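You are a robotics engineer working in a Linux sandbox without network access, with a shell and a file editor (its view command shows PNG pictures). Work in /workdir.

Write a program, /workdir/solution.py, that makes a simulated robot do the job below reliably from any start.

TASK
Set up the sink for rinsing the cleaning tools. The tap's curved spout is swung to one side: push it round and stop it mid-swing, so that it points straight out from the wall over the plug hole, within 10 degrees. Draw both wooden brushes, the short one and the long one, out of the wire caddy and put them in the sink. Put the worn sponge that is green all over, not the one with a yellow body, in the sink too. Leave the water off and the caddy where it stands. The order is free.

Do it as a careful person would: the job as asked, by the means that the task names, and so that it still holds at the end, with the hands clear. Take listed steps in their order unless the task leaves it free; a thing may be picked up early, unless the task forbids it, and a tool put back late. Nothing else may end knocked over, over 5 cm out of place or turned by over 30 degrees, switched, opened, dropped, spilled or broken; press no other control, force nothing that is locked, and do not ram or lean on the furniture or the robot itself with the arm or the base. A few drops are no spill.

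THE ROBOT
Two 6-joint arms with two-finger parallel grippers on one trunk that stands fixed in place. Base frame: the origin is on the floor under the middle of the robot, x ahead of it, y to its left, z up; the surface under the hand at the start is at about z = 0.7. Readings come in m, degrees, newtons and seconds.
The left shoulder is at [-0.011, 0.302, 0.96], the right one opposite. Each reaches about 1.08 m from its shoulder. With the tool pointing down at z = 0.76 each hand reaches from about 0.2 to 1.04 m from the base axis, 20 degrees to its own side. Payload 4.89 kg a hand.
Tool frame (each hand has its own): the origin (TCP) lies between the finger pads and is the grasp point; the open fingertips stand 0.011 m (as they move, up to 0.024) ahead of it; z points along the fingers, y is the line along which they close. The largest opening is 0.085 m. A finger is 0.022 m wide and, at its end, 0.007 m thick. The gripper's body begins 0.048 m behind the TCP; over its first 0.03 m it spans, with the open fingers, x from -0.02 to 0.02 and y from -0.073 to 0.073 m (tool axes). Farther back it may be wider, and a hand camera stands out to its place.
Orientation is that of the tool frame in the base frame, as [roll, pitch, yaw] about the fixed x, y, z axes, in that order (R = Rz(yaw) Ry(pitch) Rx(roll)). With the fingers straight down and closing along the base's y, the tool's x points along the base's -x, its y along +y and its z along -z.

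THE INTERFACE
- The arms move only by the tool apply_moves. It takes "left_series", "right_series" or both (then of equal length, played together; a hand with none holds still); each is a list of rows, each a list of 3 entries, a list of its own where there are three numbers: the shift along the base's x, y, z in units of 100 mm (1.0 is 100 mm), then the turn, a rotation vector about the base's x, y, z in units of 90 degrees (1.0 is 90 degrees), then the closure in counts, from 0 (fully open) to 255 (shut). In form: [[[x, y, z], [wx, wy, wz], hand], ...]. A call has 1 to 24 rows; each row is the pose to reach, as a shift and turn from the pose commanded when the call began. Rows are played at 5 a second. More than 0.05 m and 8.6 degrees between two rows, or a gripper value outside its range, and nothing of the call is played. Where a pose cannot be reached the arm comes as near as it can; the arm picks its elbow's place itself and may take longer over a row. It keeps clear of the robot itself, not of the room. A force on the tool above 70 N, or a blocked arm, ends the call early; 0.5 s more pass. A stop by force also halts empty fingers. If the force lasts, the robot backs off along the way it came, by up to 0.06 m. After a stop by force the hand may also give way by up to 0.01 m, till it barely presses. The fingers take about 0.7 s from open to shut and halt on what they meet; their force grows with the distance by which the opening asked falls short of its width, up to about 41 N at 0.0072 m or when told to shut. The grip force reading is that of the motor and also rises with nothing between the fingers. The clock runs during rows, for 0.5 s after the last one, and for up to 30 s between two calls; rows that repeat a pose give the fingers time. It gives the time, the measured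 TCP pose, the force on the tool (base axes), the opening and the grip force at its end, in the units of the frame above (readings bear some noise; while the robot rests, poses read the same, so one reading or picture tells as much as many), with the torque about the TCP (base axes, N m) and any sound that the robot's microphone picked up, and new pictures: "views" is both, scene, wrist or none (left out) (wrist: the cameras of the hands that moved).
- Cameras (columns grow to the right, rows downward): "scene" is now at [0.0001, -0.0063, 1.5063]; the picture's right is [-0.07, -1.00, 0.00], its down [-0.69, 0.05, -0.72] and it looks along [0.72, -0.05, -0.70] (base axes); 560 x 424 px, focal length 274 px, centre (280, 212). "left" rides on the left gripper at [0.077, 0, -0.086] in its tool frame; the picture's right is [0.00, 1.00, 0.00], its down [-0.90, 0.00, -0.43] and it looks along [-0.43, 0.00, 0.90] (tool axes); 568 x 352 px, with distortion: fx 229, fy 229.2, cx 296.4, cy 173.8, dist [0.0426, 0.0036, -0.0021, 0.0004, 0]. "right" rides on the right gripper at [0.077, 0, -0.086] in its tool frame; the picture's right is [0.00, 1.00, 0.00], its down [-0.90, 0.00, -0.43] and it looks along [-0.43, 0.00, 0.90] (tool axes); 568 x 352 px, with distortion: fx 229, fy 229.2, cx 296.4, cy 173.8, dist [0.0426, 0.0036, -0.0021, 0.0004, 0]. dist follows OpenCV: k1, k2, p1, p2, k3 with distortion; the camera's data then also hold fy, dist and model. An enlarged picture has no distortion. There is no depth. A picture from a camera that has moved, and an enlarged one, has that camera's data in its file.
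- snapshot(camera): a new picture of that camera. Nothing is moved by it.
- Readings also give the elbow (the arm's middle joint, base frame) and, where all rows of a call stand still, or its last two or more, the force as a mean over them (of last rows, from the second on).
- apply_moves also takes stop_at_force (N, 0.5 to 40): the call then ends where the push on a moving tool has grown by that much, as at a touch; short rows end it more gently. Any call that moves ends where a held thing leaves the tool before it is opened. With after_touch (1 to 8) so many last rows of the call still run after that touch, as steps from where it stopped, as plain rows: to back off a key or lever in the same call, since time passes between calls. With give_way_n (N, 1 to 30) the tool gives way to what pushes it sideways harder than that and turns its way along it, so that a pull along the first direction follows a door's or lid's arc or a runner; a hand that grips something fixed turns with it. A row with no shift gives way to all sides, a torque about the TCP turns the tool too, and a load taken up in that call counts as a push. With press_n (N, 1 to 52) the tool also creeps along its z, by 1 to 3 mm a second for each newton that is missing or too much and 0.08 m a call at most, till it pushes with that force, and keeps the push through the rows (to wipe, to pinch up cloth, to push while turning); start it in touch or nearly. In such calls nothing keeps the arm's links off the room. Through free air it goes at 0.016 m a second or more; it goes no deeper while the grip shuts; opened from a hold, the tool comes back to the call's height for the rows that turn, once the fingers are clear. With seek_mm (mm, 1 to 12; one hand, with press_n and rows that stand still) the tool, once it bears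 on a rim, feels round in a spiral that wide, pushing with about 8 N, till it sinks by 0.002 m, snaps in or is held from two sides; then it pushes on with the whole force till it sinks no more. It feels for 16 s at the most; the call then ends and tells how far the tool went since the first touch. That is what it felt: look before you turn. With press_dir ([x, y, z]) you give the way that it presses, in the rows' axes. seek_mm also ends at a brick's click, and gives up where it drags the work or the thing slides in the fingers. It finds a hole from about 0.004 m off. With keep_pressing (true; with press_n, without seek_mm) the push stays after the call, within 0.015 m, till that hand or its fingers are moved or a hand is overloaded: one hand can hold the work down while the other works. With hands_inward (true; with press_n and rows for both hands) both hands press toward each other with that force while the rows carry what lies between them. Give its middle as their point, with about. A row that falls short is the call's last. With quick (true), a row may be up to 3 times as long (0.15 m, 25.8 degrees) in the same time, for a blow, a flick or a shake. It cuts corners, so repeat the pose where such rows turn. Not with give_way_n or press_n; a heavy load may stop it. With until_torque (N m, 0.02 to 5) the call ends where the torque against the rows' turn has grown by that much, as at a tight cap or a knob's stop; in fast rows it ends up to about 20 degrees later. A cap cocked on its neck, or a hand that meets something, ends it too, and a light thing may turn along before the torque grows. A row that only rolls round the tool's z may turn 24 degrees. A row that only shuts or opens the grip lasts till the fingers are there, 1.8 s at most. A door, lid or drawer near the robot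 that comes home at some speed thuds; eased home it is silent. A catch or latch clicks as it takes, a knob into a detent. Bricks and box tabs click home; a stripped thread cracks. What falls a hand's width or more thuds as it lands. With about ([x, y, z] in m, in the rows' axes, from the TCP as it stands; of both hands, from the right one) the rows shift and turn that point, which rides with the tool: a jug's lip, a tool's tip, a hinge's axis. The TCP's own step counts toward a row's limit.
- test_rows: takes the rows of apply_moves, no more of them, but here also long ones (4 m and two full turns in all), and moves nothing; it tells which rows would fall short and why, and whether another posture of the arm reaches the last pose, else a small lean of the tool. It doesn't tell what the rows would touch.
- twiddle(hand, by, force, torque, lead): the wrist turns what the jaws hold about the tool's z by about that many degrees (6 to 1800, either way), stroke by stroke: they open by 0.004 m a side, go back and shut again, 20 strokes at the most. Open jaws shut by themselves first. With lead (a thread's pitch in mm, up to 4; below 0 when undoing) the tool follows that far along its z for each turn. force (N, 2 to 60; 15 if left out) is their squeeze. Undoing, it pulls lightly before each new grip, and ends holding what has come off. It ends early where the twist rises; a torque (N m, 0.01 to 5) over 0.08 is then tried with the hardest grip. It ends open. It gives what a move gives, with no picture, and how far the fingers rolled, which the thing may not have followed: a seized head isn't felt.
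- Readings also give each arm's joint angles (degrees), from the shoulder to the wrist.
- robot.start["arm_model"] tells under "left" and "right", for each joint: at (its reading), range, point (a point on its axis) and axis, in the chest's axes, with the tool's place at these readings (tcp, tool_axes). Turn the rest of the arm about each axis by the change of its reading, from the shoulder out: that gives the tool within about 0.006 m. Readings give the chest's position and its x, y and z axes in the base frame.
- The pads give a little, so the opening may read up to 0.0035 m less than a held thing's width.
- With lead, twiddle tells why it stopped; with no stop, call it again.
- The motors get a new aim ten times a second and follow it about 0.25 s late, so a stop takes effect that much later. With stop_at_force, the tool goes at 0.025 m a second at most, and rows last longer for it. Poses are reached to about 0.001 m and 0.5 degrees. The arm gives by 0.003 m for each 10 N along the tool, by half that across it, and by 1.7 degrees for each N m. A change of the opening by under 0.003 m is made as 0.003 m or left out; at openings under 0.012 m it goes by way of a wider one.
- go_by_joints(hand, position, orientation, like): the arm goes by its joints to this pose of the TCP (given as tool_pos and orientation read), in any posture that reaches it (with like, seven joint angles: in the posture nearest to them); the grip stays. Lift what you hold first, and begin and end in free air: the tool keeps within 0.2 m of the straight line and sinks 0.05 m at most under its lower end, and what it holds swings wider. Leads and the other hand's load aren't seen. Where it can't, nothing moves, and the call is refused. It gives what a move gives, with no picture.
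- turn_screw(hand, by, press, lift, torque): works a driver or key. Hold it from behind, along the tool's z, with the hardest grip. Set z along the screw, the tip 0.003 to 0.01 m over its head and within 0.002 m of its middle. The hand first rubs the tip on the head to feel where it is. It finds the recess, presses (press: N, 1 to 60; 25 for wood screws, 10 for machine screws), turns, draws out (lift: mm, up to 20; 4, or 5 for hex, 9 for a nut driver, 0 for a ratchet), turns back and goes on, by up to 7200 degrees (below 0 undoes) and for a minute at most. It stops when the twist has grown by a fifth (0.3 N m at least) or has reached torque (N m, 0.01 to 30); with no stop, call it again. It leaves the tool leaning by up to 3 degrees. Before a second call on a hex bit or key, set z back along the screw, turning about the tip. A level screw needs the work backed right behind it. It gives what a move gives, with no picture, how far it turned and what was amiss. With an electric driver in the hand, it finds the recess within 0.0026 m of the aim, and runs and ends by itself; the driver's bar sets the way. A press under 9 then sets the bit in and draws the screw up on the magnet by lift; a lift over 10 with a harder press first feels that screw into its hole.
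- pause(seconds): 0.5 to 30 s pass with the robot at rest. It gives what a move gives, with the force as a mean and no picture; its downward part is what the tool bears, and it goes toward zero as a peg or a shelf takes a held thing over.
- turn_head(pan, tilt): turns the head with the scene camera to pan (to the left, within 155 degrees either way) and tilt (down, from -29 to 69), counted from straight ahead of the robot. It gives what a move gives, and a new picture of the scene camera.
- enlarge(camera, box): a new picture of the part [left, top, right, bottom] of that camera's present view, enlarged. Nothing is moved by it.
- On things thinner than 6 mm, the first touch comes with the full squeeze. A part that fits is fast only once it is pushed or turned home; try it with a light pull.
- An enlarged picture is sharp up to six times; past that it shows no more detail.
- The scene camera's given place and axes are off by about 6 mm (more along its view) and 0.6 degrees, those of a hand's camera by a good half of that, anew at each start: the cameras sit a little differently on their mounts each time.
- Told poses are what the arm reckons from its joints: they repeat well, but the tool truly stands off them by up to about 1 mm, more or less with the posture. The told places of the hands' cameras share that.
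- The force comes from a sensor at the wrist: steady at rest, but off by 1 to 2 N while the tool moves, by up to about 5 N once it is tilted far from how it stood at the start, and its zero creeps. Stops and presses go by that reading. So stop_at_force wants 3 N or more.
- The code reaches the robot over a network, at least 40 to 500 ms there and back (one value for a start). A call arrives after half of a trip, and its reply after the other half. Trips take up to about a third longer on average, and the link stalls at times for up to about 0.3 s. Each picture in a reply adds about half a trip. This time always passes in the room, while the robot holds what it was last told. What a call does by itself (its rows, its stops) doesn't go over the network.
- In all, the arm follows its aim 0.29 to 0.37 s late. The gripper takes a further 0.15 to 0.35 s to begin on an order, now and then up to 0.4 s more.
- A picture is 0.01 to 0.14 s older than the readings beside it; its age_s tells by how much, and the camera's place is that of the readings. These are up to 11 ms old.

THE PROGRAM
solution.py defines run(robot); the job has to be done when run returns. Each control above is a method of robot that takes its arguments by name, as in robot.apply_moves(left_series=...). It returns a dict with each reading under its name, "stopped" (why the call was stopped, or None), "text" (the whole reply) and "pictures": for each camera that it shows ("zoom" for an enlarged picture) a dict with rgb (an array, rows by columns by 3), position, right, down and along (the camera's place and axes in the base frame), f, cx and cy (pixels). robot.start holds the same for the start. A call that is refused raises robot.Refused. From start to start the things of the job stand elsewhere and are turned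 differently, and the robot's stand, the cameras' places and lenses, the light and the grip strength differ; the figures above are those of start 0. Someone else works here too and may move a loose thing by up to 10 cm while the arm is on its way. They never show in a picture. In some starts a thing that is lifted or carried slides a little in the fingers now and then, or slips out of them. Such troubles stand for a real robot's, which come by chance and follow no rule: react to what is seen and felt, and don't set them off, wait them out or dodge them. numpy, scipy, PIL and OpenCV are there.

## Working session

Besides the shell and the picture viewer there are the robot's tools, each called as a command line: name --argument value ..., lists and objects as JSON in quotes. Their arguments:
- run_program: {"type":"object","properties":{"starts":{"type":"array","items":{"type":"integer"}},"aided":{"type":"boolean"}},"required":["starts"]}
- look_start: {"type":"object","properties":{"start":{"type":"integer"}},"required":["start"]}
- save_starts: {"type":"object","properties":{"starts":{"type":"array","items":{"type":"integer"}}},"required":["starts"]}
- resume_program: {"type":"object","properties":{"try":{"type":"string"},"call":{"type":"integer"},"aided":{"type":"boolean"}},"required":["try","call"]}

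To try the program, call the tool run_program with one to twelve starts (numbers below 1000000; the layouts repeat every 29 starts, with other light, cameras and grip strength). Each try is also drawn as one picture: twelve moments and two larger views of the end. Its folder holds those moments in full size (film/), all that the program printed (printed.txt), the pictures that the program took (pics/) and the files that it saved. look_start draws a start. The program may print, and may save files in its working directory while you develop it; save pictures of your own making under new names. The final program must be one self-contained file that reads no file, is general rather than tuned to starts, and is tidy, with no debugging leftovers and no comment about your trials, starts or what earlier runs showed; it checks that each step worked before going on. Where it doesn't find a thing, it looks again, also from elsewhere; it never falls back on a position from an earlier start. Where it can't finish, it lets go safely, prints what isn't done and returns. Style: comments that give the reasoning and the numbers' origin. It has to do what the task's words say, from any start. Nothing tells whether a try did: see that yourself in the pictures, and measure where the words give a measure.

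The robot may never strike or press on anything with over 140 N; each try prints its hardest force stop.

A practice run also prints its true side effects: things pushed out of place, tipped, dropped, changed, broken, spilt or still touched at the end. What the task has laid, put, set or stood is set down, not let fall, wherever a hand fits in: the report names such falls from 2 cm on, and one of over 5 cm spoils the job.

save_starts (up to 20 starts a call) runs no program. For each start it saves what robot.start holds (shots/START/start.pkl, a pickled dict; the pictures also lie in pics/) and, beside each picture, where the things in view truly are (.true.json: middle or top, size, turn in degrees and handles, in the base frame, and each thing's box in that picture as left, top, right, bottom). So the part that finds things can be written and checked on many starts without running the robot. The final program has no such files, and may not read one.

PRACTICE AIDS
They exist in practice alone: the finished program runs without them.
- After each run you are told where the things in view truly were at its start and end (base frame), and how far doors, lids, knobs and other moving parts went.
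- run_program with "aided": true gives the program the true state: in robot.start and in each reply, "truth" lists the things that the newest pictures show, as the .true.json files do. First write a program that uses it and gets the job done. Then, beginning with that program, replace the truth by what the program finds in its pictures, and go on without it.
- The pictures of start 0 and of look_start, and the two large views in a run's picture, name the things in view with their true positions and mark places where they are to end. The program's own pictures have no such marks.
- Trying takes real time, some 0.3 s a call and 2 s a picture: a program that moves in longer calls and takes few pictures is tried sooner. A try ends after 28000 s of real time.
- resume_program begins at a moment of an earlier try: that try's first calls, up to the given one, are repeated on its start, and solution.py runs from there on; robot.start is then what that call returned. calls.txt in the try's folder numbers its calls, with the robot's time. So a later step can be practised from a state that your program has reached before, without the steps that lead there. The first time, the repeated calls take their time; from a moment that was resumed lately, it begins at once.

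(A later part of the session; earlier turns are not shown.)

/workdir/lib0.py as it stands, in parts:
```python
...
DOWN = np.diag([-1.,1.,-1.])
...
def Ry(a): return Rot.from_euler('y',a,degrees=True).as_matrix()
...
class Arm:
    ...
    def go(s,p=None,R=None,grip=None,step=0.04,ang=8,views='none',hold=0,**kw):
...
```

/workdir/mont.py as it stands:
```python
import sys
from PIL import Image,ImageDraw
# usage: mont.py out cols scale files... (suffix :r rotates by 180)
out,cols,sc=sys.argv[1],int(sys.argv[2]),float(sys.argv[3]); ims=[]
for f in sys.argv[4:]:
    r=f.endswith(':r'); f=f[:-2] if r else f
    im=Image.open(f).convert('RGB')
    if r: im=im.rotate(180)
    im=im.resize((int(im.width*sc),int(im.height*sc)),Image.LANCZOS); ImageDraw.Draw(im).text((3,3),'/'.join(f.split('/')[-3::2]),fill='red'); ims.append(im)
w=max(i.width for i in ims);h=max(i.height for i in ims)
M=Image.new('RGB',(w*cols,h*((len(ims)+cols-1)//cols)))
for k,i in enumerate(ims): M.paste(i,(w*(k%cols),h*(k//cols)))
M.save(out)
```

```bash
cd /workdir; cat lib0.py > solution.py; cat >> solution.py <<'E'
def T(r,n):
    x=[t for t in r['truth'] if t['name']==n]
    return x[0] if x else None
def show(tag,r):
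    print(tag,'F',r['right_ft_force'],'w',r['right_grip_width'],r['right_gripper_force'],'q1',r['right_joint angles'][0],[(t['name'][:6],t['centre'],t.get('tilt'),t.get('yaw')) for t in r['truth'] if 'brush' in t['name'] or 'caddy' in t['name']])
def cnt(w): return int(round(255*(1-w/0.085)))
def run(robot):
    sp=T(robot.start,'tap spout'); pv=np.array(sp['pivot']); off=pv-[0.77,-0.132,0.901]
    R=Arm(robot,'right')
    M=Ry(-70)@DOWN
    def pose(th,back=0,side=0):
        tip=pv+[-0.192*np.cos(np.radians(th)),-0.192*np.sin(np.radians(th)),0]; tip[2]=1.11
        return tip-back*M[:,2]+side*M[:,1],M
    p,M=pose(50,0.07)
    r=R.go(p,M,views='both'); show('pre',r)
    r=R.go(*pose(50,0.0),step=0.02)
    for th in range(40,-1,-10):
        r=R.go(*pose(th,0,0.0255),step=0.01)
    R.go(*pose(0,0,0))
    r=R.go(*pose(0,0.07,0),views='both')
    R.go(off+[0.53,-0.315,1.1],M)
    for k,(g,hole,lift,spot) in enumerate([([0.767,-0.3195,1.003],[0.7685,-0.321,0.976],0.085,[0.47,-0.33]),([0.8145,-0.3185,1.035],[0.819,-0.3206,0.995],0.11,[0.46,-0.24])]):
        g=g+off
        r=R.go(g-0.11*M[:,2],M,grip=cnt(0.05),views='wrist'); robot.enlarge(camera='right',box=[190,100,400,270])
        r=R.go(g-0.006*M[:,2],M,stop_at_force=6,views='wrist'); show('at',r)
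        r=R.go(grip=255,hold=2,views='wrist'); show('shut',r)
        a=np.array([-0.07,0.05,1]); p0=R.p.copy()
        for i in range(1,5):
            r=R.go(p0+a*lift*i/4,step=0.01,views='wrist'); show('lift',r)
        r=R.go(R.p+[-0.08,0,0.01],views='both'); show('back',r)
        M2=Ry(12)@DOWN
        r=R.go(off+[spot[0],spot[1],0.98],M2,views='both'); show('over',r)
        r=R.go(off+[spot[0],spot[1],0.77],M2,views='none'); show('in',r)
        r=R.go(off+[spot[0],spot[1],0.70],M2,stop_at_force=4,views='wrist'); show('touch',r); print(r['right_tool_pos'])
        r=R.go(grip=cnt(0.06),hold=2,views='wrist'); show('open',r)
        r=R.go(R.p+[0,0,0.26],views='both'); show('up',r)
E
```

```text
(no output)
```

run_program --starts '[0]' --aided true

```text
start 0: the program ran to its end; ended at 73 s after 38 calls; force stops 0; side effects: none; picture: runs/006_start0/film.png
truly, at the start (base frame, m): tap spout middle [0.708, -0.207, 1.193], turned to 50.0 degrees (shut 0.0, open 55.0); wooden dish brush middle [0.81, -0.31, 1.03], turned 146.0 degrees; sink bowl top [0.513, -0.135, 0.7], turned -90.0 degrees; coconut fibre pot brush middle [0.762, -0.315, 1.004], turned 130.0 degrees; worn stained sponge middle [0.437, 0.335, 0.916]
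truly, at the end (base frame, m): tap spout middle [0.673, -0.133, 1.193], turned to 0.4 degrees (shut 0.0, open 55.0); wooden dish brush middle [0.456, -0.247, 0.721], turned 179.0 degrees; sink bowl top [0.513, -0.135, 0.7], turned -90.0 degrees; coconut fibre pot brush middle [0.482, -0.332, 0.732], turned 54.0 degrees; worn stained sponge middle [0.437, 0.335, 0.916]; clip jaw middle [0.722, -0.381, 0.924], turned to -0.0 degrees (shut -20.0, open 24.0); wire hanging clip middle [0.746, -0.38, 0.935], turned -90.0 degrees; tap lever middle [0.782, -0.22, 1.033], turned to 0.0 degrees (shut 0.0, open 18.0); striped knitted scrubber middle [0.729, -0.379, 0.86], its own corners [[0.725, -0.336, 0.813], [0.728, -0.411, 0.805], [0.735, -0.421, 0.906], [0.727, -0.347, 0.914]], 13% lying open; wire sink caddy middle [0.805, -0.363, 0.958], turned -90.0 degrees; soap pump middle [0.79, -0.42, 1.051], slid to -0.0 (shut 0.0, open 0.011); soap dispenser middle [0.797, -0.421, 0.98], turned -91.0 degrees; pump collar middle [0.797, -0.421, 0.985], turned -91.0 degrees; wooden chopping board middle [0.881, -0.24, 1.093], turned -90.0 degrees
truly, parts that move: tap spout turns from 0 (shut) to 55 (open) degrees: 50 at the start, 0.4 to 50 on the way, 0.4 at the end; tap lever turns from 0 (shut) to 18 (open) degrees: 0 at the start, 0 to 0 on the way, 0 at the end; tap heat hub turns from 0 (shut) to 70 (open) degrees: -0 at the start, -0 to -0 on the way, -0 at the end; soap pump slides from 0 (shut) to 11 (open) mm: -0 at the start, -0 to -0 on the way, -0 at the end; clip jaw turns from -20 (shut) to 24 (open) degrees: -0 at the start, -0 to -0 on the way, -0 at the end; right sink cupboard door turns from 0 (shut) to 108 (open) degrees: 0 at the start, 0 to 0 on the way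, 0 at the end
), ('coconu', [0.482, -0.332, 0.732], 116, 54.0), ('wire s', [0.805, -0.363, 0.958], 1, -90.0)]
at F [1.3, 0.5, 2.9] w 0.0499 0.1 q1 -3.5 [('wooden', [0.811, -0.306, 1.03], 7, 146.0), ('coconu', [0.482, -0.332, 0.732], 116, 54.0), ('wire s', [0.805, -0.363, 0.958], 1, -90.0)]
shut F [1.4, 0.2, 3.0] w 0.0141 41.5 q1 -3.5 [('wooden', [0.811, -0.311, 1.031], 4, 142.0), ('coconu', [0.482, -0.332, 0.732], 116, 54.0), ('wire s', [0.805, -0.363, 0.958], 1, -90.0)]
lift F [0.9, 0.5, 1.9] w 0.0141 40.9 q1 -3.4 [('wooden', [0.809, -0.31, 1.059], 3, 142.0), ('coconu', [0.482, -0.332, 0.732], 116, 54.0), ('wire s', [0.805, -0.363, 0.958], 1, -90.0)]
lift F [1.8, 0.9, 2.1] w 0.0141 40.9 q1 -3.3 [('wooden', [0.807, -0.309, 1.086], 3, 142.0), ('coconu', [0.482, -0.332, 0.732], 116, 54.0), ('wire s', [0.805, -0.363, 0.958], 1, -90.0)]
lift F [1.7, 1.3, 1.8] w 0.0141 40.5 q1 -3.1 [('wooden', [0.806, -0.307, 1.114], 3, 142.0), ('coconu', [0.482, -0.332, 0.732], 116, 54.0), ('wire s', [0.805, -0.363, 0.958], 1, -90.0)]
lift F [1.6, 1.2, 1.8] w 0.0141 40.6 q1 -3.0 [('wooden', [0.803, -0.306, 1.142], 3, 142.0), ('coconu', [0.482, -0.332, 0.732], 116, 54.0), ('wire s', [0.805, -0.363, 0.958], 1, -90.0)]
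back F [2.1, 1.0, 2.4] w 0.0141 41.1 q1 -3.5 [('wooden', [0.724, -0.305, 1.152], 3, 142.0), ('coconu', [0.482, -0.332, 0.732], 116, 54.0), ('wire s', [0.805, -0.363, 0.958], 1, -90.0)]
over F [0.2, 0.1, -0.8] w 0.0141 41.2 q1 5.8 [('wooden', [0.454, -0.232, 0.979], 79, 105.0), ('coconu', [0.482, -0.332, 0.732], 116, 54.0), ('wire s', [0.805, -0.363, 0.958], 1, -90.0)]
in F [-0.8, 0.4, -0.9] w 0.0141 40.6 q1 5.7 [('wooden', [0.455, -0.232, 0.768], 79, 105.0), ('coconu', [0.482, -0.332, 0.732], 116, 54.0), ('wire s', [0.805, -0.363, 0.958], 1, -90.0)]
STOP stopped in row 2 (right hand): the force on the tool changed by as much as was asked; the commanded pose now lies on the row's line, as far along as the tool got
touch F [0.7, 0.5, 0.0] w 0.0136 40.7 q1 5.7 [('wooden', [0.457, -0.232, 0.725], 86, 96.0), ('coconu', [0.482, -0.332, 0.732], 116, 54.0), ('wire s', [0.805, -0.363, 0.958], 1, -90.0)]
[0.4617, -0.2399, 0.7255]
open F [0.6, 0.4, -0.5] w 0.06 0.1 q1 5.8 [('wooden', [0.456, -0.247, 0.721], 90, 179.0), ('coconu', [0.482, -0.332, 0.732], 116, 54.0), ('wire s', [0.805, -0.363, 0.958], 1, -90.0)]
up F [-0.1, 0.0, -0.7] w 0.06 0.1 q1 5.8 [('wooden', [0.456, -0.247, 0.721], 90, 179.0), ('coconu', [0.482, -0.332, 0.732], 116, 54.0), ('wire s', [0.805, -0.363, 0.958], 1, -90.0)]
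```

```bash
cd /workdir; head -14 runs/006_start0/printed.txt | cut -c1-220; P=runs/006_start0/pics; ls $P | grep png | tr '\n' ' '
```

```text
pre F [1.6, 0.8, 3.1] w 0.0851 0.0 q1 1.2 [('wooden', [0.81, -0.31, 1.03], 6, 146.0), ('coconu', [0.762, -0.315, 1.004], 5, 130.0), ('wire s', [0.805, -0.366, 0.958], 1, -90.0)]
at F [1.6, 0.9, 2.6] w 0.0504 0.1 q1 -4.3 [('wooden', [0.81, -0.31, 1.03], 6, 146.0), ('coconu', [0.762, -0.315, 1.004], 5, 130.0), ('wire s', [0.805, -0.366, 0.958], 1, -90.0)]
shut F [1.6, -1.6, 2.8] w 0.0163 41.1 q1 -4.2 [('wooden', [0.81, -0.31, 1.03], 6, 145.0), ('coconu', [0.763, -0.315, 1.004], 4, 126.0), ('wire s', [0.805, -0.365, 0.958], 1, -90.0)]
lift F [1.7, -1.0, 1.7] w 0.0163 40.6 q1 -4.0 [('wooden', [0.81, -0.308, 1.03], 6, 145.0), ('coconu', [0.761, -0.313, 1.025], 4, 126.0), ('wire s', [0.805, -0.364, 0.958], 1, -90.0)]
lift F [2.2, -1.4, 2.1] w 0.0163 40.9 q1 -3.9 [('wooden', [0.81, -0.307, 1.03], 6, 145.0), ('coconu', [0.76, -0.312, 1.047], 4, 126.0), ('wire s', [0.805, -0.364, 0.958], 1, -90.0)]
lift F [1.5, 0.5, 2.3] w 0.0163 41.3 q1 -3.8 [('wooden', [0.813, -0.306, 1.031], 6, 146.0), ('coconu', [0.759, -0.311, 1.068], 4, 126.0), ('wire s', [0.805, -0.363, 0.958], 1, -90.0)]
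lift F [1.7, 0.9, 1.9] w 0.0163 40.8 q1 -3.7 [('wooden', [0.813, -0.306, 1.031], 6, 146.0), ('coconu', [0.757, -0.31, 1.089], 4, 126.0), ('wire s', [0.805, -0.363, 0.958], 1, -90.0)]
back F [2.2, 0.6, 2.3] w 0.0163 41.1 q1 -4.6 [('wooden', [0.811, -0.306, 1.03], 7, 146.0), ('coconu', [0.677, -0.31, 1.099], 4, 126.0), ('wire s', [0.805, -0.363, 0.958], 1, -90.0)]
over F [0.5, 0.5, -1.4] w 0.0163 40.7 q1 -5.6 [('wooden', [0.811, -0.306, 1.03], 7, 146.0), ('coconu', [0.469, -0.325, 0.98], 79, 98.0), ('wire s', [0.805, -0.363, 0.958], 1, -90.0)]
in F [0.5, -0.2, -0.5] w 0.0163 41.1 q1 -5.6 [('wooden', [0.811, -0.306, 1.03], 7, 146.0), ('coconu', [0.47, -0.324, 0.769], 78, 98.0), ('wire s', [0.805, -0.363, 0.958], 1, -90.0)]
STOP stopped in row 2 (right hand): the force on the tool changed by as much as was asked; the commanded pose now lies on the row's line, as far along as the tool got
touch F [0.2, -0.2, -0.9] w 0.0163 41.3 q1 -5.6 [('wooden', [0.811, -0.306, 1.03], 7, 146.0), ('coconu', [0.47, -0.324, 0.73], 81, 96.0), ('wire s', [0.805, -0.363, 0.958], 1, -90.0)]
[0.4696, -0.3303, 0.7312]
open F [0.3, -0.1, -0.7] w 0.06 0.0 q1 -5.6 [('wooden', [0.811, -0.306, 1.03], 7, 146.0), ('coconu', [0.482, -0.332, 0.732], 116, 54.0), ('wire s', [0.805, -0.363, 0.958], 1, -90.0)]
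000_left.png 000_right.png 000_scene.png 001_right.png 001_scene.png 010_right.png 010_scene.png 012_right.png 013_zoom.png 014_right.png 016_right.png 017_right.png 018_right.png 019_right.png 021_right.png 022_right.png 022_scene.png 023_right.png 023_scene.png 025_right.png 026_right.png 028_right.png 028_scene.png 029_right.png 030_zoom.png 031_right.png 033_right.png 034_right.png 035_right.png 036_right.png 038_right.png 039_right.png 039_scene.png 040_right.png 040_scene.png 042_right.png 044_right.png 045_right.png 045_scene.png 
```

View /workdir/runs/006_start0/film.png

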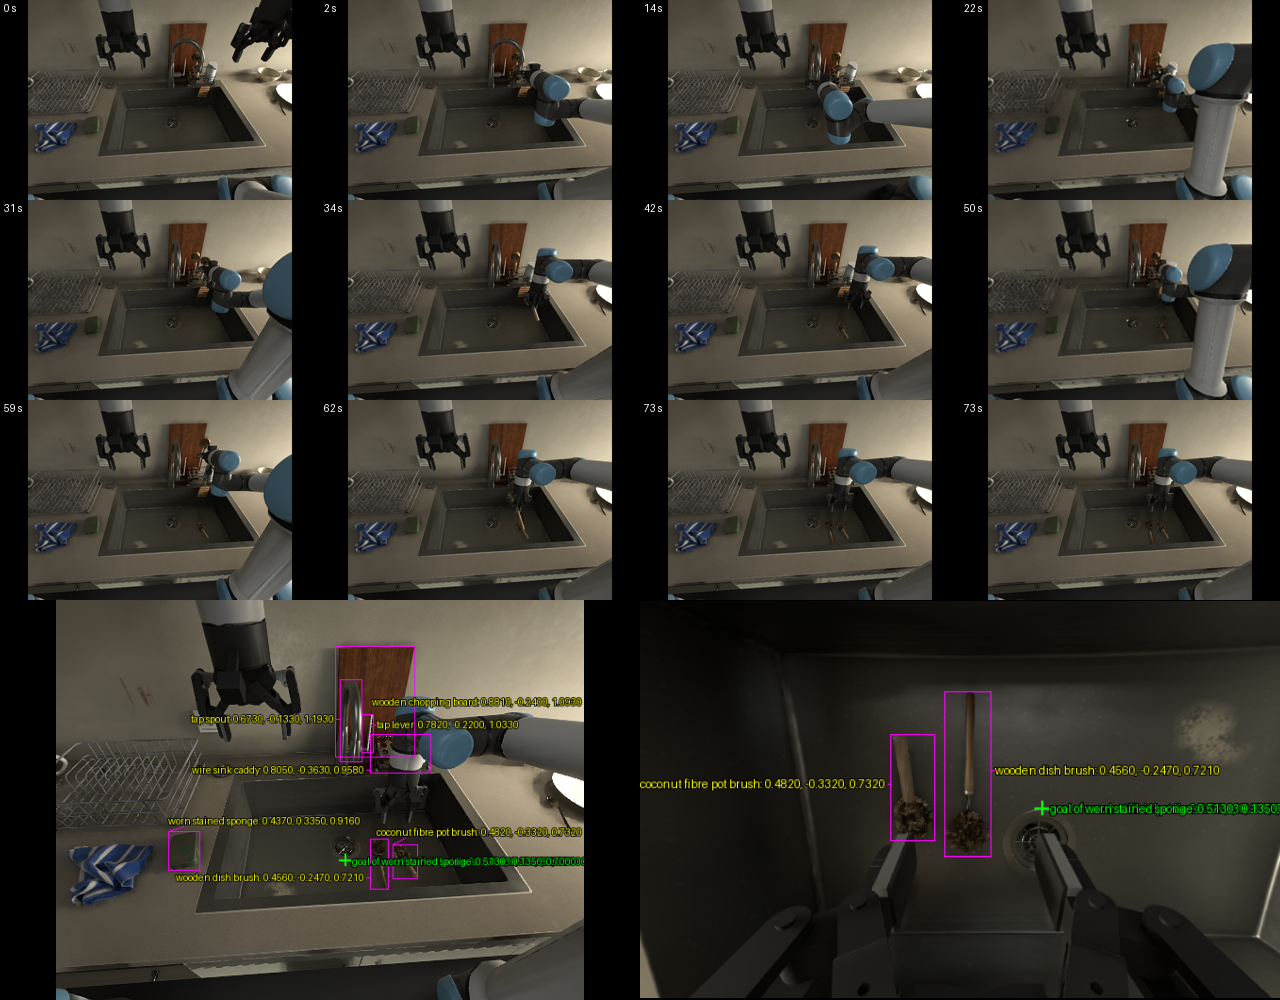

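```bash
cd /workdir; P=runs/006_start0/pics; python3 mont.py v/a.png 4 0.82 $P/001_right.png:r $P/010_right.png:r $P/012_right.png:r $P/013_zoom.png:r $P/014_right.png:r $P/016_right.png:r $P/021_right.png:r $P/023_right.png:r $P/025_right.png:r $P/028_right.png:r $P/029_right.png:r $P/030_zoom.png:r $P/031_right.png:r $P/038_right.png:r $P/040_right.png:r $P/042_right.png:r 2>&1 | tail -1
```

```text
(no output)
```

View /workdir/v/a.png

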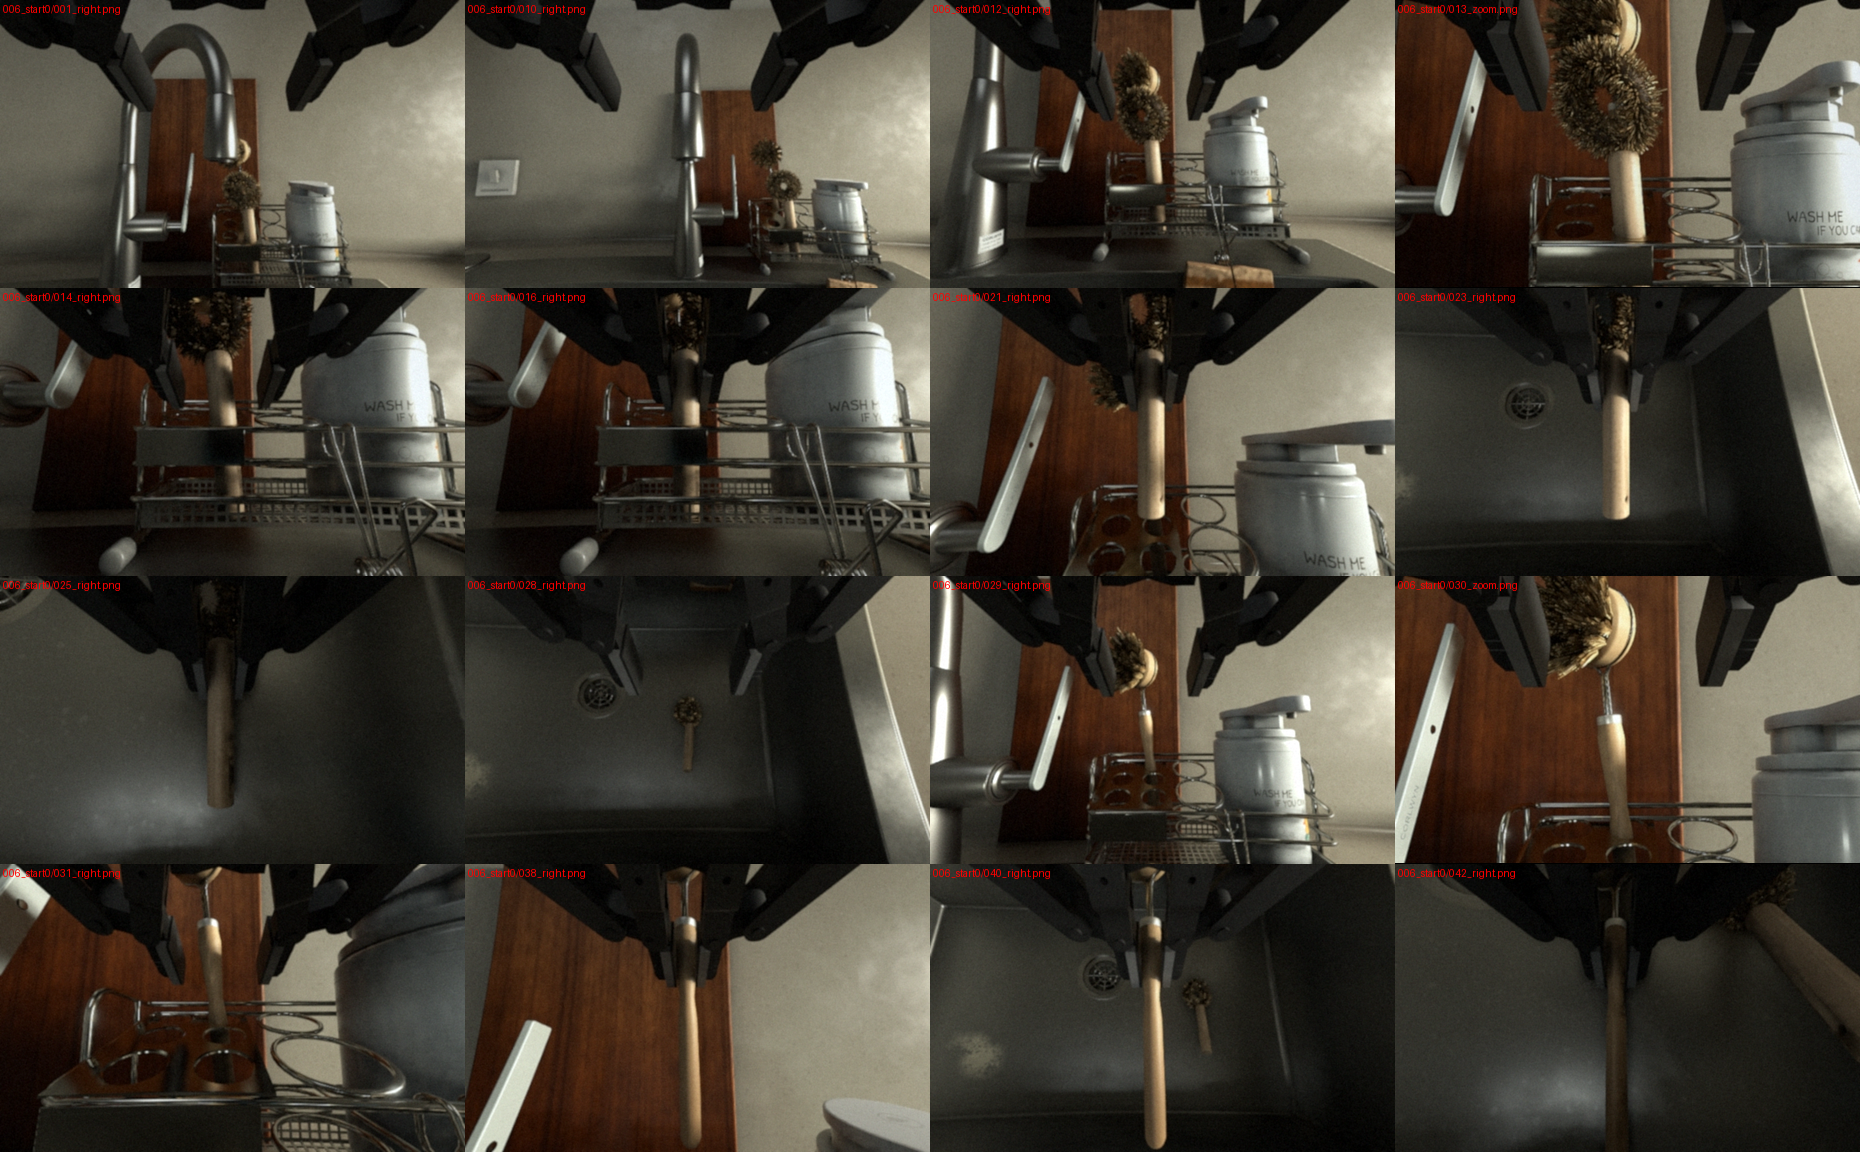

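```bash
cd /workdir; cat > lib1.py <<'E'
import numpy as np, cv2
from scipy.spatial.transform import Rotation as Rot
DOWN = np.diag([-1.,1.,-1.])
def Rz(a): return Rot.from_euler('z',a,degrees=True).as_matrix()
def Ry(a): return Rot.from_euler('y',a,degrees=True).as_matrix()
def Rx(a): return Rot.from_euler('x',a,degrees=True).as_matrix()
def cnt(w): return int(np.clip(round(255*(1-w/0.085)),0,255))
def swing(side,p,R):
    w=p-0.242*R[:,2]; s=1 if side=='left' else -1
    dx,dy=w[0]-0.06,0.42-s*w[1]
    return np.degrees(np.arctan2(dy,dx)-np.arcsin(min(1,0.134/np.hypot(dx,dy))))
class Arm:
    def __init__(s,robot,side,r=None):
        s.robot=robot; s.side=side; s.grip=0; s.sync(r or robot.start)
    def sync(s,r):
        s.p=np.array(r[s.side+'_tool_pos'],float); s.R=Rot.from_euler('xyz',r[s.side+'_orientation'],degrees=True).as_matrix(); s.last=r
    def go(s,p=None,R=None,**kw):
        return s.path([(s.p if p is None else p, s.R if R is None else R)],**kw)
    def path(s,way,grip=None,step=0.04,ang=8,views='none',hold=0,**kw):
        if grip is not None: s.grip=grip
        poses=[]; a,A=s.p,s.R
        for p,R in way:
            p=np.array(p,float); d=p-a; w=Rot.from_matrix(R@A.T).as_rotvec(degrees=True)
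            n=max(1,int(np.ceil(np.linalg.norm(d)/step)),int(np.ceil(np.linalg.norm(w)/ang)))
            poses+=[(a+d*i/n,Rot.from_rotvec(w*i/n,degrees=True).as_matrix()@A) for i in range(1,n+1)]; a,A=p,R
        poses+=[poses[-1]]*hold
        m=min(swing(s.side,*x) for x in poses)
        if m<-18.5: print('SWING',s.side,round(m,1))
        for k in range(0,len(poses),20):
            part=poses[k:k+20]
            rows=[[((p-s.p)*10).tolist(),(Rot.from_matrix(R@s.R.T).as_rotvec(degrees=True)/90).tolist(),s.grip] for p,R in part]
            r=s.robot.apply_moves(**{s.side+'_series':rows},views=views if k+20>=len(poses) else 'none',**kw)
            s.last=r
            if r['stopped']:
                if 'as much as was asked' not in r['stopped']: print('STOP',r['clock'],r['stopped'], [l for l in r['text'].split('\n') if 'sound' in l or 'hear' in l])
                s.sync(r); return r
            s.p,s.R=part[-1]
        e=np.linalg.norm(s.p-r[s.side+'_tool_pos'])
        if e>0.004: print('SHORT',s.side,round(e,3),r['text'][-200:])
        return r
E
cat lib1.py > solution.py; cat >> solution.py <<'E'
import json
def T(r,n):
    x=[t for t in r['truth'] if n in t['name']]
    return x[0] if x else None
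LOG=[]
def show(tag,r,side='right',name='brush'):
    LOG.append(' '.join(map(str,[tag,r['clock'],r[side+'_tool_pos'],'F',r[side+'_ft_force'],'w',r[side+'_grip_width'],r[side+'_gripper_force'],[(t['name'][:6],t['centre'],t.get('tilt'),t.get('yaw')) for t in r['truth'] if name in t['name']]])))
    open('log.txt','w').write('\n'.join(LOG)+'\n')
HULL=np.array([[x,y,z] for x,y,z in [(0.011,0.052,0.011),(0.02,0.073,-0.048),(0.02,0.073,-0.078)] for x in (x,-x) for y in (y,-y)]+[[0.1,y,-0.07] for y in (0.025,-0.025)])
def plan(c,yaw):
    best=None
    for y0 in (yaw,yaw+180):
        y0=(y0+180)%360-180
        for a in range(-35,36,5):
            for b in range(-18,19,3):
                R=Rz(y0)@Ry(a)@Rx(b)@DOWN
                P=HULL@R.T
                z=0.905-P[:4,2].min()+0.004
                p=np.array([c[0],c[1],z])
                sw=min(swing('left',p,R),swing('left',p-0.12*R[:,2],R))
                if sw<-17 or not -170<sw+y0<170: continue
                out=P[P[:,2]+z<1.0][:,1].max()
                cost=max(out,0.052)*4000+a*a*0.05+b*b*0.2+abs(y0)*0.1
                if best is None or cost<best[0]: best=(cost,p,R,y0,a,b,sw,out)
    LOG.append('plan %s'%str(best and (np.round(best[1],3),np.round(best[3:],3))))
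    return best[1:3]
def sponge(r):
    t=T(r,'worn'); C=np.array(t['corners'])[:,:2]; e=[C[1]-C[0],C[2]-C[1]]; e=max(e,key=np.linalg.norm)
    return np.array(t['centre']),np.degrees(np.arctan2(e[1],e[0]))
def run(robot):
    sp=T(robot.start,'tap spout'); pv=np.array(sp['pivot']); off=pv-[0.77,-0.132,0.901]
    R=Arm(robot,'right'); L=Arm(robot,'left')
    L.go([0.45,0.27,1.25],DOWN)
    M=Ry(-70)@DOWN
    def pose(th,back=0,side=0):
        tip=pv+[-0.192*np.cos(np.radians(th)),-0.192*np.sin(np.radians(th)),0]; tip[2]=1.11
        return tip-back*M[:,2]+side*M[:,1],M
    R.go(off+[0.51,-0.10,1.12],M,views='wrist')
    R.go(off+[0.51,-0.26,1.12],M,views='wrist')
    R.path([pose(50,0.07),pose(50)],step=0.02)
    R.path([pose(th,0,0.0255) for th in range(45,-1,-5)],step=0.01)
    r=R.path([pose(0),pose(0,0.07)],views='wrist',step=0.02)
    R.go(off+[0.51,-0.26,1.12],M,views='wrist')
    for k,(g,lift,spot,name) in enumerate([([0.767,-0.3195,1.003],0.085,[0.47,-0.35],'coconut'),([0.8145,-0.3185,1.035],0.11,[0.47,-0.25],'dish brush')]):
        g=g+off
        r=R.path([(off+[0.6,-0.34,1.1],M),(off+[0.66,-0.38,1.05],M)],grip=0,views='wrist')
        r=R.go(off+[0.66,-0.30,1.05],M,views='wrist');show('look',r,name=name)
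        r=R.go(g-0.07*M[:,2],M,grip=cnt(0.05),views='wrist');show('pre',r,name=name)
        r=R.go(g-0.004*M[:,2],M,stop_at_force=6)
        r=R.go(grip=255,hold=2); show('shut',r,name=name)
        a=np.array([-0.07,0.02,1]); p0=R.p.copy()
        r=R.go(p0+a*lift,step=0.012,views='wrist'); show('lift',r,name=name)
        M2=Ry(12)@DOWN
        r=R.path([(R.p+[-0.08,0,0.01],M),(off+[spot[0],spot[1],0.98],M2)],views='wrist'); show('over',r,name=name)
        r=R.go(off+[spot[0],spot[1],0.77],M2,views='none'); show('in',r,name=name)
        r=R.go(off+[spot[0],spot[1],0.70],M2,stop_at_force=4); show('touch',r,name=name)
        r=R.go(grip=cnt(0.06),hold=2)
        r=R.go(off+[spot[0],spot[1],1.0],M2,views='wrist'); show('up',r,name=name)
    r=R.go([0.45,-0.36,1.25],DOWN,views='both')
    c,yaw=sponge(r); show('sp',r,'left','worn')
    for i in range(3):
        p,M=plan(c,yaw)
        r=L.go(p-0.12*M[:,2],M,views='wrist'); show('pre',r,'left','worn')
        c2,yaw=sponge(r); d=np.linalg.norm(c2-c); c=c2
        if d<0.003: break
        print('sponge moved',d)
    r=L.go(p-0.05*M[:,2],M,views='wrist'); show('pre2',r,'left','worn')
    r=L.go(p,M,stop_at_force=5); show('at',r,'left','worn')
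    r=L.go(grip=cnt(0.04),hold=3,views='wrist'); show('shut',r,'left','worn')
    r=L.go(p-0.1*M[:,2],M,step=0.02,views='wrist'); show('lift',r,'left','worn')
    y0=np.degrees(np.arctan2(-M[1,0],-M[0,0])); M2=Rz(y0)@DOWN
    s=off+[0.47,0.02,0]
    r=L.go(s+[0,0,1.0],M2,views='wrist'); show('over',r,'left','worn')
    r=L.go(s+[0,0,0.76],M2)
    r=L.go(s+[0,0,0.70],M2,stop_at_force=4); show('touch',r,'left','worn')
    r=L.go(grip=0,hold=2)
    r=L.go(s+[0,0,1.0],M2,views='wrist'); show('up',r,'left','worn')
    r=L.go([0.45,0.27,1.25],DOWN,views='scene')
E
```

```text
(no output)
```

run_program --starts '[1,2,5,12,19,23]' --aided true

```text
start 1: the program ran to its end; ended at 108 s after 42 calls; force stops 0; side effects: none; picture: runs/007_start1/film.png
truly, at the start (base frame, m): tap spout middle [0.708, -0.257, 1.193], turned to 50.0 degrees (shut 0.0, open 55.0); wooden dish brush middle [0.81, -0.36, 1.03], turned 146.0 degrees; sink bowl top [0.513, -0.185, 0.7], turned -90.0 degrees; coconut fibre pot brush middle [0.762, -0.365, 1.004], turned 130.0 degrees; worn stained sponge middle [0.398, 0.29, 0.916]
truly, at the end (base frame, m): tap spout middle [0.673, -0.183, 1.193], turned to 0.4 degrees (shut 0.0, open 55.0); wooden dish brush middle [0.466, -0.309, 0.721], turned 180.0 degrees; sink bowl top [0.513, -0.185, 0.7], turned -90.0 degrees; coconut fibre pot brush middle [0.486, -0.401, 0.732], turned 53.0 degrees; worn stained sponge middle [0.47, -0.035, 0.716]; dish cloth middle [0.383, 0.472, 0.912], its own corners [[0.352, 0.511, 0.901], [0.326, 0.42, 0.901], [0.456, 0.4, 0.901], [0.478, 0.605, 0.904]], 32% lying open; tap lever middle [0.782, -0.27, 1.033], turned to 0.0 degrees (shut 0.0, open 18.0); soap pump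 middle [0.791, -0.471, 1.051], slid to -0.0 (shut 0.0, open 0.011); tap heat hub middle [0.77, -0.245, 0.997], turned to -0.0 degrees (shut 0.0, open 70.0); pump collar middle [0.798, -0.471, 0.985], turned -92.0 degrees; clip jaw middle [0.723, -0.431, 0.924], turned to -0.0 degrees (shut -20.0, open 24.0); wire hanging clip middle [0.747, -0.43, 0.935], turned -90.0 degrees
truly, parts that move: tap spout turns from 0 (shut) to 55 (open) degrees: 50 at the start, 0.4 to 50 on the way, 0.4 at the end; tap lever turns from 0 (shut) to 18 (open) degrees: 0 at the start, 0 to 0 on the way, 0 at the end; clip jaw turns from -20 (shut) to 24 (open) degrees: -0 at the start, -0 to -0 on the way, -0 at the end; soap pump slides from 0 (shut) to 11 (open) mm: -0 at the start, -0 to -0 on the way, -0 at the end; tap heat hub turns from 0 (shut) to 70 (open) degrees: -0 at the start, -0 to -0 on the way, -0 at the end; right sink cupboard door turns from 0 (shut) to 108 (open) degrees: 0 at the start, 0 to 0 on the way, 0 at the end; dishwasher program dial turns from 0 (shut) to 240 (open) degrees: 0 at the start, 0 to 0 on the way, 0 at the end; left sink cupboard door turns from 0 (shut) to 108 (open) degrees: 0 at the start, 0 to 0 on the way, 0 at the end
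SWING right -22.6
SWING right -22.6

start 2: the program ran to its end; ended at 113 s after 42 calls; force stops 0; side effects: none; picture: runs/007_start2/film.png
truly, at the start (base frame, m): tap spout middle [0.708, -0.257, 1.193], turned to 50.0 degrees (shut 0.0, open 55.0); wooden dish brush middle [0.81, -0.36, 1.03], turned 146.0 degrees; sink bowl top [0.513, -0.185, 0.7], turned -90.0 degrees; coconut fibre pot brush middle [0.762, -0.365, 1.004], turned 130.0 degrees; worn stained sponge middle [0.635, 0.289, 0.916]; tap lever middle [0.782, -0.27, 1.033], turned to 0.0 degrees (shut 0.0, open 18.0); tap heat hub middle [0.77, -0.245, 0.997], turned to -0.0 degrees (shut 0.0, open 70.0); soap pump middle [0.791, -0.474, 1.051], slid to -0.0 (shut 0.0, open 0.011); clip jaw middle [0.723, -0.434, 0.924], turned to -0.0 degrees (shut -20.0, open 24.0); pump collar middle [0.798, -0.474, 0.985], turned -91.0 degrees; wire hanging clip middle [0.747, -0.433, 0.935], turned -90.0 degrees
truly, at the end (base frame, m): tap spout middle [0.673, -0.183, 1.193], turned to 0.5 degrees (shut 0.0, open 55.0); wooden dish brush middle [0.466, -0.316, 0.721], turned 175.0 degrees; sink bowl top [0.513, -0.185, 0.7], turned -90.0 degrees; coconut fibre pot brush middle [0.483, -0.406, 0.732], turned 57.0 degrees; worn stained sponge middle [0.47, -0.032, 0.716]; dish cloth middle [0.383, 0.472, 0.912], its own corners [[0.352, 0.511, 0.901], [0.326, 0.42, 0.901], [0.456, 0.4, 0.901], [0.478, 0.605, 0.904]], 32% lying open; tap lever middle [0.782, -0.27, 1.033], turned to 0.0 degrees (shut 0.0, open 18.0); soap pump middle [0.791, -0.471, 1.051], slid to -0.0 (shut 0.0, open 0.011); tap heat hub middle [0.77, -0.245, 0.997], turned to -0.0 degrees (shut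 0.0, open 70.0); pump collar middle [0.798, -0.471, 0.985], turned -92.0 degrees; clip jaw middle [0.723, -0.432, 0.924], turned to -0.0 degrees (shut -20.0, open 24.0); wire hanging clip middle [0.747, -0.431, 0.935], turned -90.0 degrees
truly, parts that move: tap spout turns from 0 (shut) to 55 (open) degrees: 50 at the start, 0.5 to 50 on the way, 0.5 at the end; tap lever turns from 0 (shut) to 18 (open) degrees: 0 at the start, 0 to 0 on the way, 0 at the end; tap heat hub turns from 0 (shut) to 70 (open) degrees: -0 at the start, -0 to -0 on the way, -0 at the end; soap pump slides from 0 (shut) to 11 (open) mm: -0 at the start, -0 to -0 on the way, -0 at the end; clip jaw turns from -20 (shut) to 24 (open) degrees: -0 at the start, -0 to -0 on the way, -0 at the end; right sink cupboard door turns from 0 (shut) to 108 (open) degrees: 0 at the start, 0 to 0 on the way, 0 at the end; dishwasher wall switch turns from -10 (shut) to 10 (open) degrees: 10 at the start, 10 to 10 on the way, 10 at the end; left sink cupboard door turns from 0 (shut) to 108 (open) degrees: 0 at the start, 0 to 0 on the way, 0 at the end
SWING right -22.6
SWING right -22.6

start 5: the program ran to its end; ended at 119 s after 42 calls; force stops 0; side effects: none; picture: runs/007_start5/film.png
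truly, at the start (base frame, m): tap spout middle [0.708, -0.157, 1.193], turned to 50.0 degrees (shut 0.0, open 55.0); wooden dish brush middle [0.81, -0.26, 1.03], turned 146.0 degrees; sink bowl top [0.513, -0.085, 0.7], turned -90.0 degrees; coconut fibre pot brush middle [0.762, -0.265, 1.004], turned 130.0 degrees; worn stained sponge middle [0.376, 0.393, 0.916]
truly, at the end (base frame, m): tap spout middle [0.673, -0.083, 1.193], turned to 0.3 degrees (shut 0.0, open 55.0); wooden dish brush middle [0.466, -0.18, 0.718], turned 94.0 degrees; sink bowl top [0.513, -0.085, 0.7], turned -90.0 degrees; coconut fibre pot brush middle [0.482, -0.301, 0.732], turned 49.0 degrees; worn stained sponge middle [0.469, 0.07, 0.716]; soap pump middle [0.791, -0.371, 1.051], slid to -0.0 (shut 0.0, open 0.011); pump collar middle [0.798, -0.371, 0.985], turned -92.0 degrees; clip jaw middle [0.723, -0.332, 0.924], turned to -0.0 degrees (shut -20.0, open 24.0); wire hanging clip middle [0.747, -0.331, 0.935], turned -90.0 degrees; tap lever middle [0.782, -0.17, 1.033], turned to 0.0 degrees (shut 0.0, open 18.0); soap dispenser middle [0.798, -0.371, 0.98], turned -92.0 degrees
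truly, parts that move: tap spout turns from 0 (shut) to 55 (open) degrees: 50 at the start, 0.3 to 50 on the way, 0.3 at the end; tap lever turns from 0 (shut) to 18 (open) degrees: 0 at the start, 0 to 0 on the way, 0 at the end; clip jaw turns from -20 (shut) to 24 (open) degrees: -0 at the start, -0 to -0 on the way, -0 at the end; soap pump slides from 0 (shut) to 11 (open) mm: -0 at the start, -0 to -0 on the way, -0 at the end; tap heat hub turns from 0 (shut) to 70 (open) degrees: -0 at the start, -0 to -0 on the way, -0 at the end; right sink cupboard door turns from 0 (shut) to 108 (open) degrees: 0 at the start, 0 to 0 on the way, 0 at the end; dishwasher program dial turns from 0 (shut) to 240 (open) degrees: 0 at the start, 0 to 0 on the way, 0 at the end; left sink cupboard door turns from 0 (shut) to 108 (open) degrees: 0 at the start, 0 to 0 on the way, 0 at the end

start 12: the program ran to its end; ended at 104 s after 42 calls; force stops 0; side effects: none; picture: runs/007_start12/film.png
truly, at the start (base frame, m): tap spout middle [0.708, -0.157, 1.193], turned to 50.0 degrees (shut 0.0, open 55.0); wooden dish brush middle [0.81, -0.26, 1.03], turned 146.0 degrees; sink bowl top [0.513, -0.085, 0.7], turned -90.0 degrees; coconut fibre pot brush middle [0.762, -0.265, 1.004], turned 130.0 degrees; worn stained sponge middle [0.299, 0.414, 0.916]; tap lever middle [0.782, -0.17, 1.033], turned to 0.0 degrees (shut 0.0, open 18.0); soap pump middle [0.791, -0.374, 1.051], slid to -0.0 (shut 0.0, open 0.011); tap heat hub middle [0.77, -0.145, 0.997], turned to -0.0 degrees (shut 0.0, open 70.0); pump collar middle [0.798, -0.374, 0.985], turned -91.0 degrees; clip jaw middle [0.723, -0.334, 0.924], turned to -0.0 degrees (shut -20.0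, open 24.0); wire hanging clip middle [0.747, -0.333, 0.935], turned -90.0 degrees; wooden chopping board middle [0.881, -0.19, 1.093], turned -90.0 degrees; soap dispenser middle [0.798, -0.374, 0.98], turned -91.0 degrees; wire sink caddy middle [0.805, -0.317, 0.958], turned -90.0 degrees; striped knitted scrubber middle [0.728, -0.33, 0.86], its own corners [[0.726, -0.287, 0.813], [0.727, -0.363, 0.805], [0.735, -0.374, 0.906], [0.728, -0.299, 0.915]], 15% lying open
truly, at the end (base frame, m): tap spout middle [0.673, -0.083, 1.193], turned to 0.3 degrees (shut 0.0, open 55.0); wooden dish brush middle [0.465, -0.18, 0.718], turned 96.0 degrees; sink bowl top [0.513, -0.085, 0.7], turned -90.0 degrees; coconut fibre pot brush middle [0.482, -0.296, 0.732], turned 48.0 degrees; worn stained sponge middle [0.468, 0.065, 0.716]; soap pump middle [0.791, -0.372, 1.051], slid to -0.0 (shut 0.0, open 0.011); pump collar middle [0.798, -0.372, 0.985], turned -92.0 degrees; clip jaw middle [0.723, -0.332, 0.924], turned to -0.0 degrees (shut -20.0, open 24.0); wire hanging clip middle [0.747, -0.332, 0.935], turned -90.0 degrees; tap lever middle [0.782, -0.17, 1.033], turned to 0.0 degrees (shut 0.0, open 18.0); soap dispenser middle [0.798, -0.372, 0.98], turned -92.0 degrees
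truly, parts that move: tap spout turns from 0 (shut) to 55 (open) degrees: 50 at the start, 0.3 to 50 on the way, 0.3 at the end; tap lever turns from 0 (shut) to 18 (open) degrees: 0 at the start, 0 to 0 on the way, 0 at the end; soap pump slides from 0 (shut) to 11 (open) mm: -0 at the start, -0 to -0 on the way, -0 at the end; tap heat hub turns from 0 (shut) to 70 (open) degrees: -0 at the start, -0 to -0 on the way, -0 at the end; clip jaw turns from -20 (shut) to 24 (open) degrees: -0 at the start, -0 to -0 on the way, -0 at the end; right sink cupboard door turns from 0 (shut) to 108 (open) degrees: 0 at the start, 0 to 0 on the way, 0 at the end; dishwasher program dial turns from 0 (shut) to 240 (open) degrees: 0 at the start, 0 to 0 on the way, 0 at the end; left sink cupboard door turns from 0 (shut) to 108 (open) degrees: 0 at the start, 0 to 0 on the way, 0 at the end

start 19: the program ran to its end; ended at 118 s after 42 calls; force stops 0; side effects: none; picture: runs/007_start19/film.png
truly, at the start (base frame, m): tap spout middle [0.708, -0.157, 1.193], turned to 50.0 degrees (shut 0.0, open 55.0); wooden dish brush middle [0.81, -0.26, 1.03], turned 146.0 degrees; sink bowl top [0.513, -0.085, 0.7], turned -90.0 degrees; coconut fibre pot brush middle [0.762, -0.265, 1.004], turned 130.0 degrees; worn stained sponge middle [0.601, 0.385, 0.916]
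truly, at the end (base frame, m): tap spout middle [0.673, -0.083, 1.193], turned to 0.1 degrees (shut 0.0, open 55.0); wooden dish brush middle [0.465, -0.209, 0.721], turned 179.0 degrees; sink bowl top [0.513, -0.085, 0.7], turned -90.0 degrees; coconut fibre pot brush middle [0.485, -0.301, 0.732], turned 51.0 degrees; worn stained sponge middle [0.469, 0.064, 0.716]; soap pump middle [0.791, -0.371, 1.051], slid to -0.0 (shut 0.0, open 0.011); pump collar middle [0.798, -0.371, 0.985], turned -92.0 degrees; clip jaw middle [0.723, -0.331, 0.924], turned to -0.0 degrees (shut -20.0, open 24.0); wire hanging clip middle [0.747, -0.331, 0.935], turned -90.0 degrees; tap lever middle [0.782, -0.17, 1.033], turned to 0.0 degrees (shut 0.0, open 18.0); soap dispenser middle [0.798, -0.371, 0.98], turned -92.0 degrees
truly, parts that move: tap spout turns from 0 (shut) to 55 (open) degrees: 50 at the start, 0.1 to 50 on the way, 0.1 at the end; tap lever turns from 0 (shut) to 18 (open) degrees: 0 at the start, 0 to 0 on the way, 0 at the end; clip jaw turns from -20 (shut) to 24 (open) degrees: -0 at the start, -0 to -0 on the way, -0 at the end; soap pump slides from 0 (shut) to 11 (open) mm: -0 at the start, -0 to -0 on the way, -0 at the end; tap heat hub turns from 0 (shut) to 70 (open) degrees: -0 at the start, -0 to -0 on the way, -0 at the end; right sink cupboard door turns from 0 (shut) to 108 (open) degrees: 0 at the start, 0 to 0 on the way, 0 at the end; left sink cupboard door turns from 0 (shut) to 108 (open) degrees: 0 at the start, 0 to 0 on the way, 0 at the end

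start 23: the program ran to its end; ended at 116 s after 42 calls; force stops 0; side effects: none; picture: runs/007_start23/film.png
truly, at the start (base frame, m): tap spout middle [0.758, -0.157, 1.193], turned to 50.0 degrees (shut 0.0, open 55.0); wooden dish brush middle [0.86, -0.26, 1.03], turned 146.0 degrees; sink bowl top [0.563, -0.085, 0.7], turned -90.0 degrees; coconut fibre pot brush middle [0.812, -0.265, 1.004], turned 130.0 degrees; worn stained sponge middle [0.754, 0.363, 0.917]
truly, at the end (base frame, m): tap spout middle [0.723, -0.083, 1.193], turned to 0.3 degrees (shut 0.0, open 55.0); wooden dish brush middle [0.515, -0.187, 0.718], turned 96.0 degrees; sink bowl top [0.563, -0.085, 0.7], turned -90.0 degrees; coconut fibre pot brush middle [0.533, -0.3, 0.732], turned 54.0 degrees; worn stained sponge middle [0.519, 0.069, 0.716]; soap pump middle [0.841, -0.372, 1.051], slid to -0.0 (shut 0.0, open 0.011)
truly, parts that move: tap spout turns from 0 (shut) to 55 (open) degrees: 50 at the start, 0.3 to 50 on the way, 0.3 at the end; tap lever turns from 0 (shut) to 18 (open) degrees: 0 at the start, 0 to 0 on the way, 0 at the end; clip jaw turns from -20 (shut) to 24 (open) degrees: -0 at the start, -0 to -0 on the way, -0 at the end; soap pump slides from 0 (shut) to 11 (open) mm: -0 at the start, -0 to -0 on the way, -0 at the end; tap heat hub turns from 0 (shut) to 70 (open) degrees: -0 at the start, -0 to -0 on the way, -0 at the end; right sink cupboard door turns from 0 (shut) to 108 (open) degrees: 0 at the start, 0 to 0 on the way, 0 at the end; left sink cupboard door turns from 0 (shut) to 108 (open) degrees: 0 at the start, 0 to 0 on the way, 0 at the end
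```

```bash
cd /workdir; grep -h -E "plan" runs/007_*/log.txt | cut -c1-200; tail -9 runs/007_start12/log.txt | cut -c1-200; ls runs/007_start12/pics | grep png | tr '\n' ' '; python3 - <<'E'
import glob,subprocess
fs=[]
for s in (1,2,12,19):
    l=sorted(glob.glob(f'runs/007_start{s}/pics/*_left.png'))
    fs+=[l[1],l[2],l[3],l[-1]]
subprocess.run(['python3','mont.py','v/a.png','4','0.8']+fs)
E
```

```text
plan (array([0.398, 0.29 , 0.934]), array([-9.673,  5.   , 15.   ,  9.672,  0.054]))
plan (array([0.299, 0.414, 0.928]), array([ 6.3435e+01, -1.5000e+01,  6.0000e+00, -1.5823e+01,  3.5000e-02]))
plan (array([0.601, 0.385, 0.934]), array([ 1.909, -5.   , 15.   , -3.944,  0.057]))
plan (array([0.635, 0.289, 0.924]), array([-6.4867e+01,  5.0000e+00, -3.0000e+00,  1.0260e+00,  4.7000e-02]))
plan (array([0.754, 0.363, 0.924]), array([ 5.6842e+01, -5.0000e+00,  3.0000e+00, -4.3590e+00,  5.1000e-02]))
plan (array([0.376, 0.393, 0.921]), array([ 6.9744e+01, -5.0000e+00,  0.0000e+00, -1.6797e+01,  4.0000e-02]))
plan (array([0.299, 0.414, 0.928]), array([ 6.3435e+01, -1.5000e+01,  6.0000e+00, -1.5823e+01,  3.5000e-02]))
pre 79.5 [0.2961, 0.3813, 1.0431] F [-0.2, 0.0, -0.8] w 0.0851 0.0 [('worn s', [0.299, 0.414, 0.916], None, None)]
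pre2 80.8 [0.2971, 0.4002, 0.9764] F [0.2, 0.1, -0.6] w 0.0851 0.0 [('worn s', [0.299, 0.414, 0.916], None, None)]
at 83.8 [0.2985, 0.4138, 0.9287] F [-0.7, -0.4, -0.7] w 0.0851 0.2 [('worn s', [0.299, 0.414, 0.916], None, None)]
shut 87.2 [0.2986, 0.4139, 0.9302] F [-0.9, -0.8, 4.3] w 0.042 8.7 [('worn s', [0.297, 0.416, 0.916], None, None)]
lift 89.1 [0.2963, 0.3862, 1.024] F [-0.9, 0.3, -1.3] w 0.0416 6.7 [('worn s', [0.295, 0.389, 1.005], None, None)]
over 92.1 [0.4697, 0.0692, 1.0002] F [0.0, 0.6, -0.1] w 0.0416 7.0 [('worn s', [0.468, 0.066, 0.981], None, None)]
touch 96.4 [0.4697, 0.0697, 0.7368] F [-0.5, -0.5, 1.7] w 0.0416 7.5 [('worn s', [0.468, 0.067, 0.721], None, None)]
up 100.7 [0.47, 0.0705, 0.9999] F [-0.6, 0.4, -0.4] w 0.0851 0.0 [('worn s', [0.468, 0.065, 0.716], None, None)]
000_left.png 000_right.png 000_scene.png 002_right.png 003_right.png 009_right.png 010_right.png 012_right.png 013_right.png 014_right.png 019_right.png 020_right.png 026_right.png 027_right.png 029_right.png 030_right.png 034_right.png 036_right.png 041_right.png 043_right.png 043_scene.png 044_left.png 045_left.png 048_left.png 049_left.png 051_left.png 056_left.png 058_scene.png 
```

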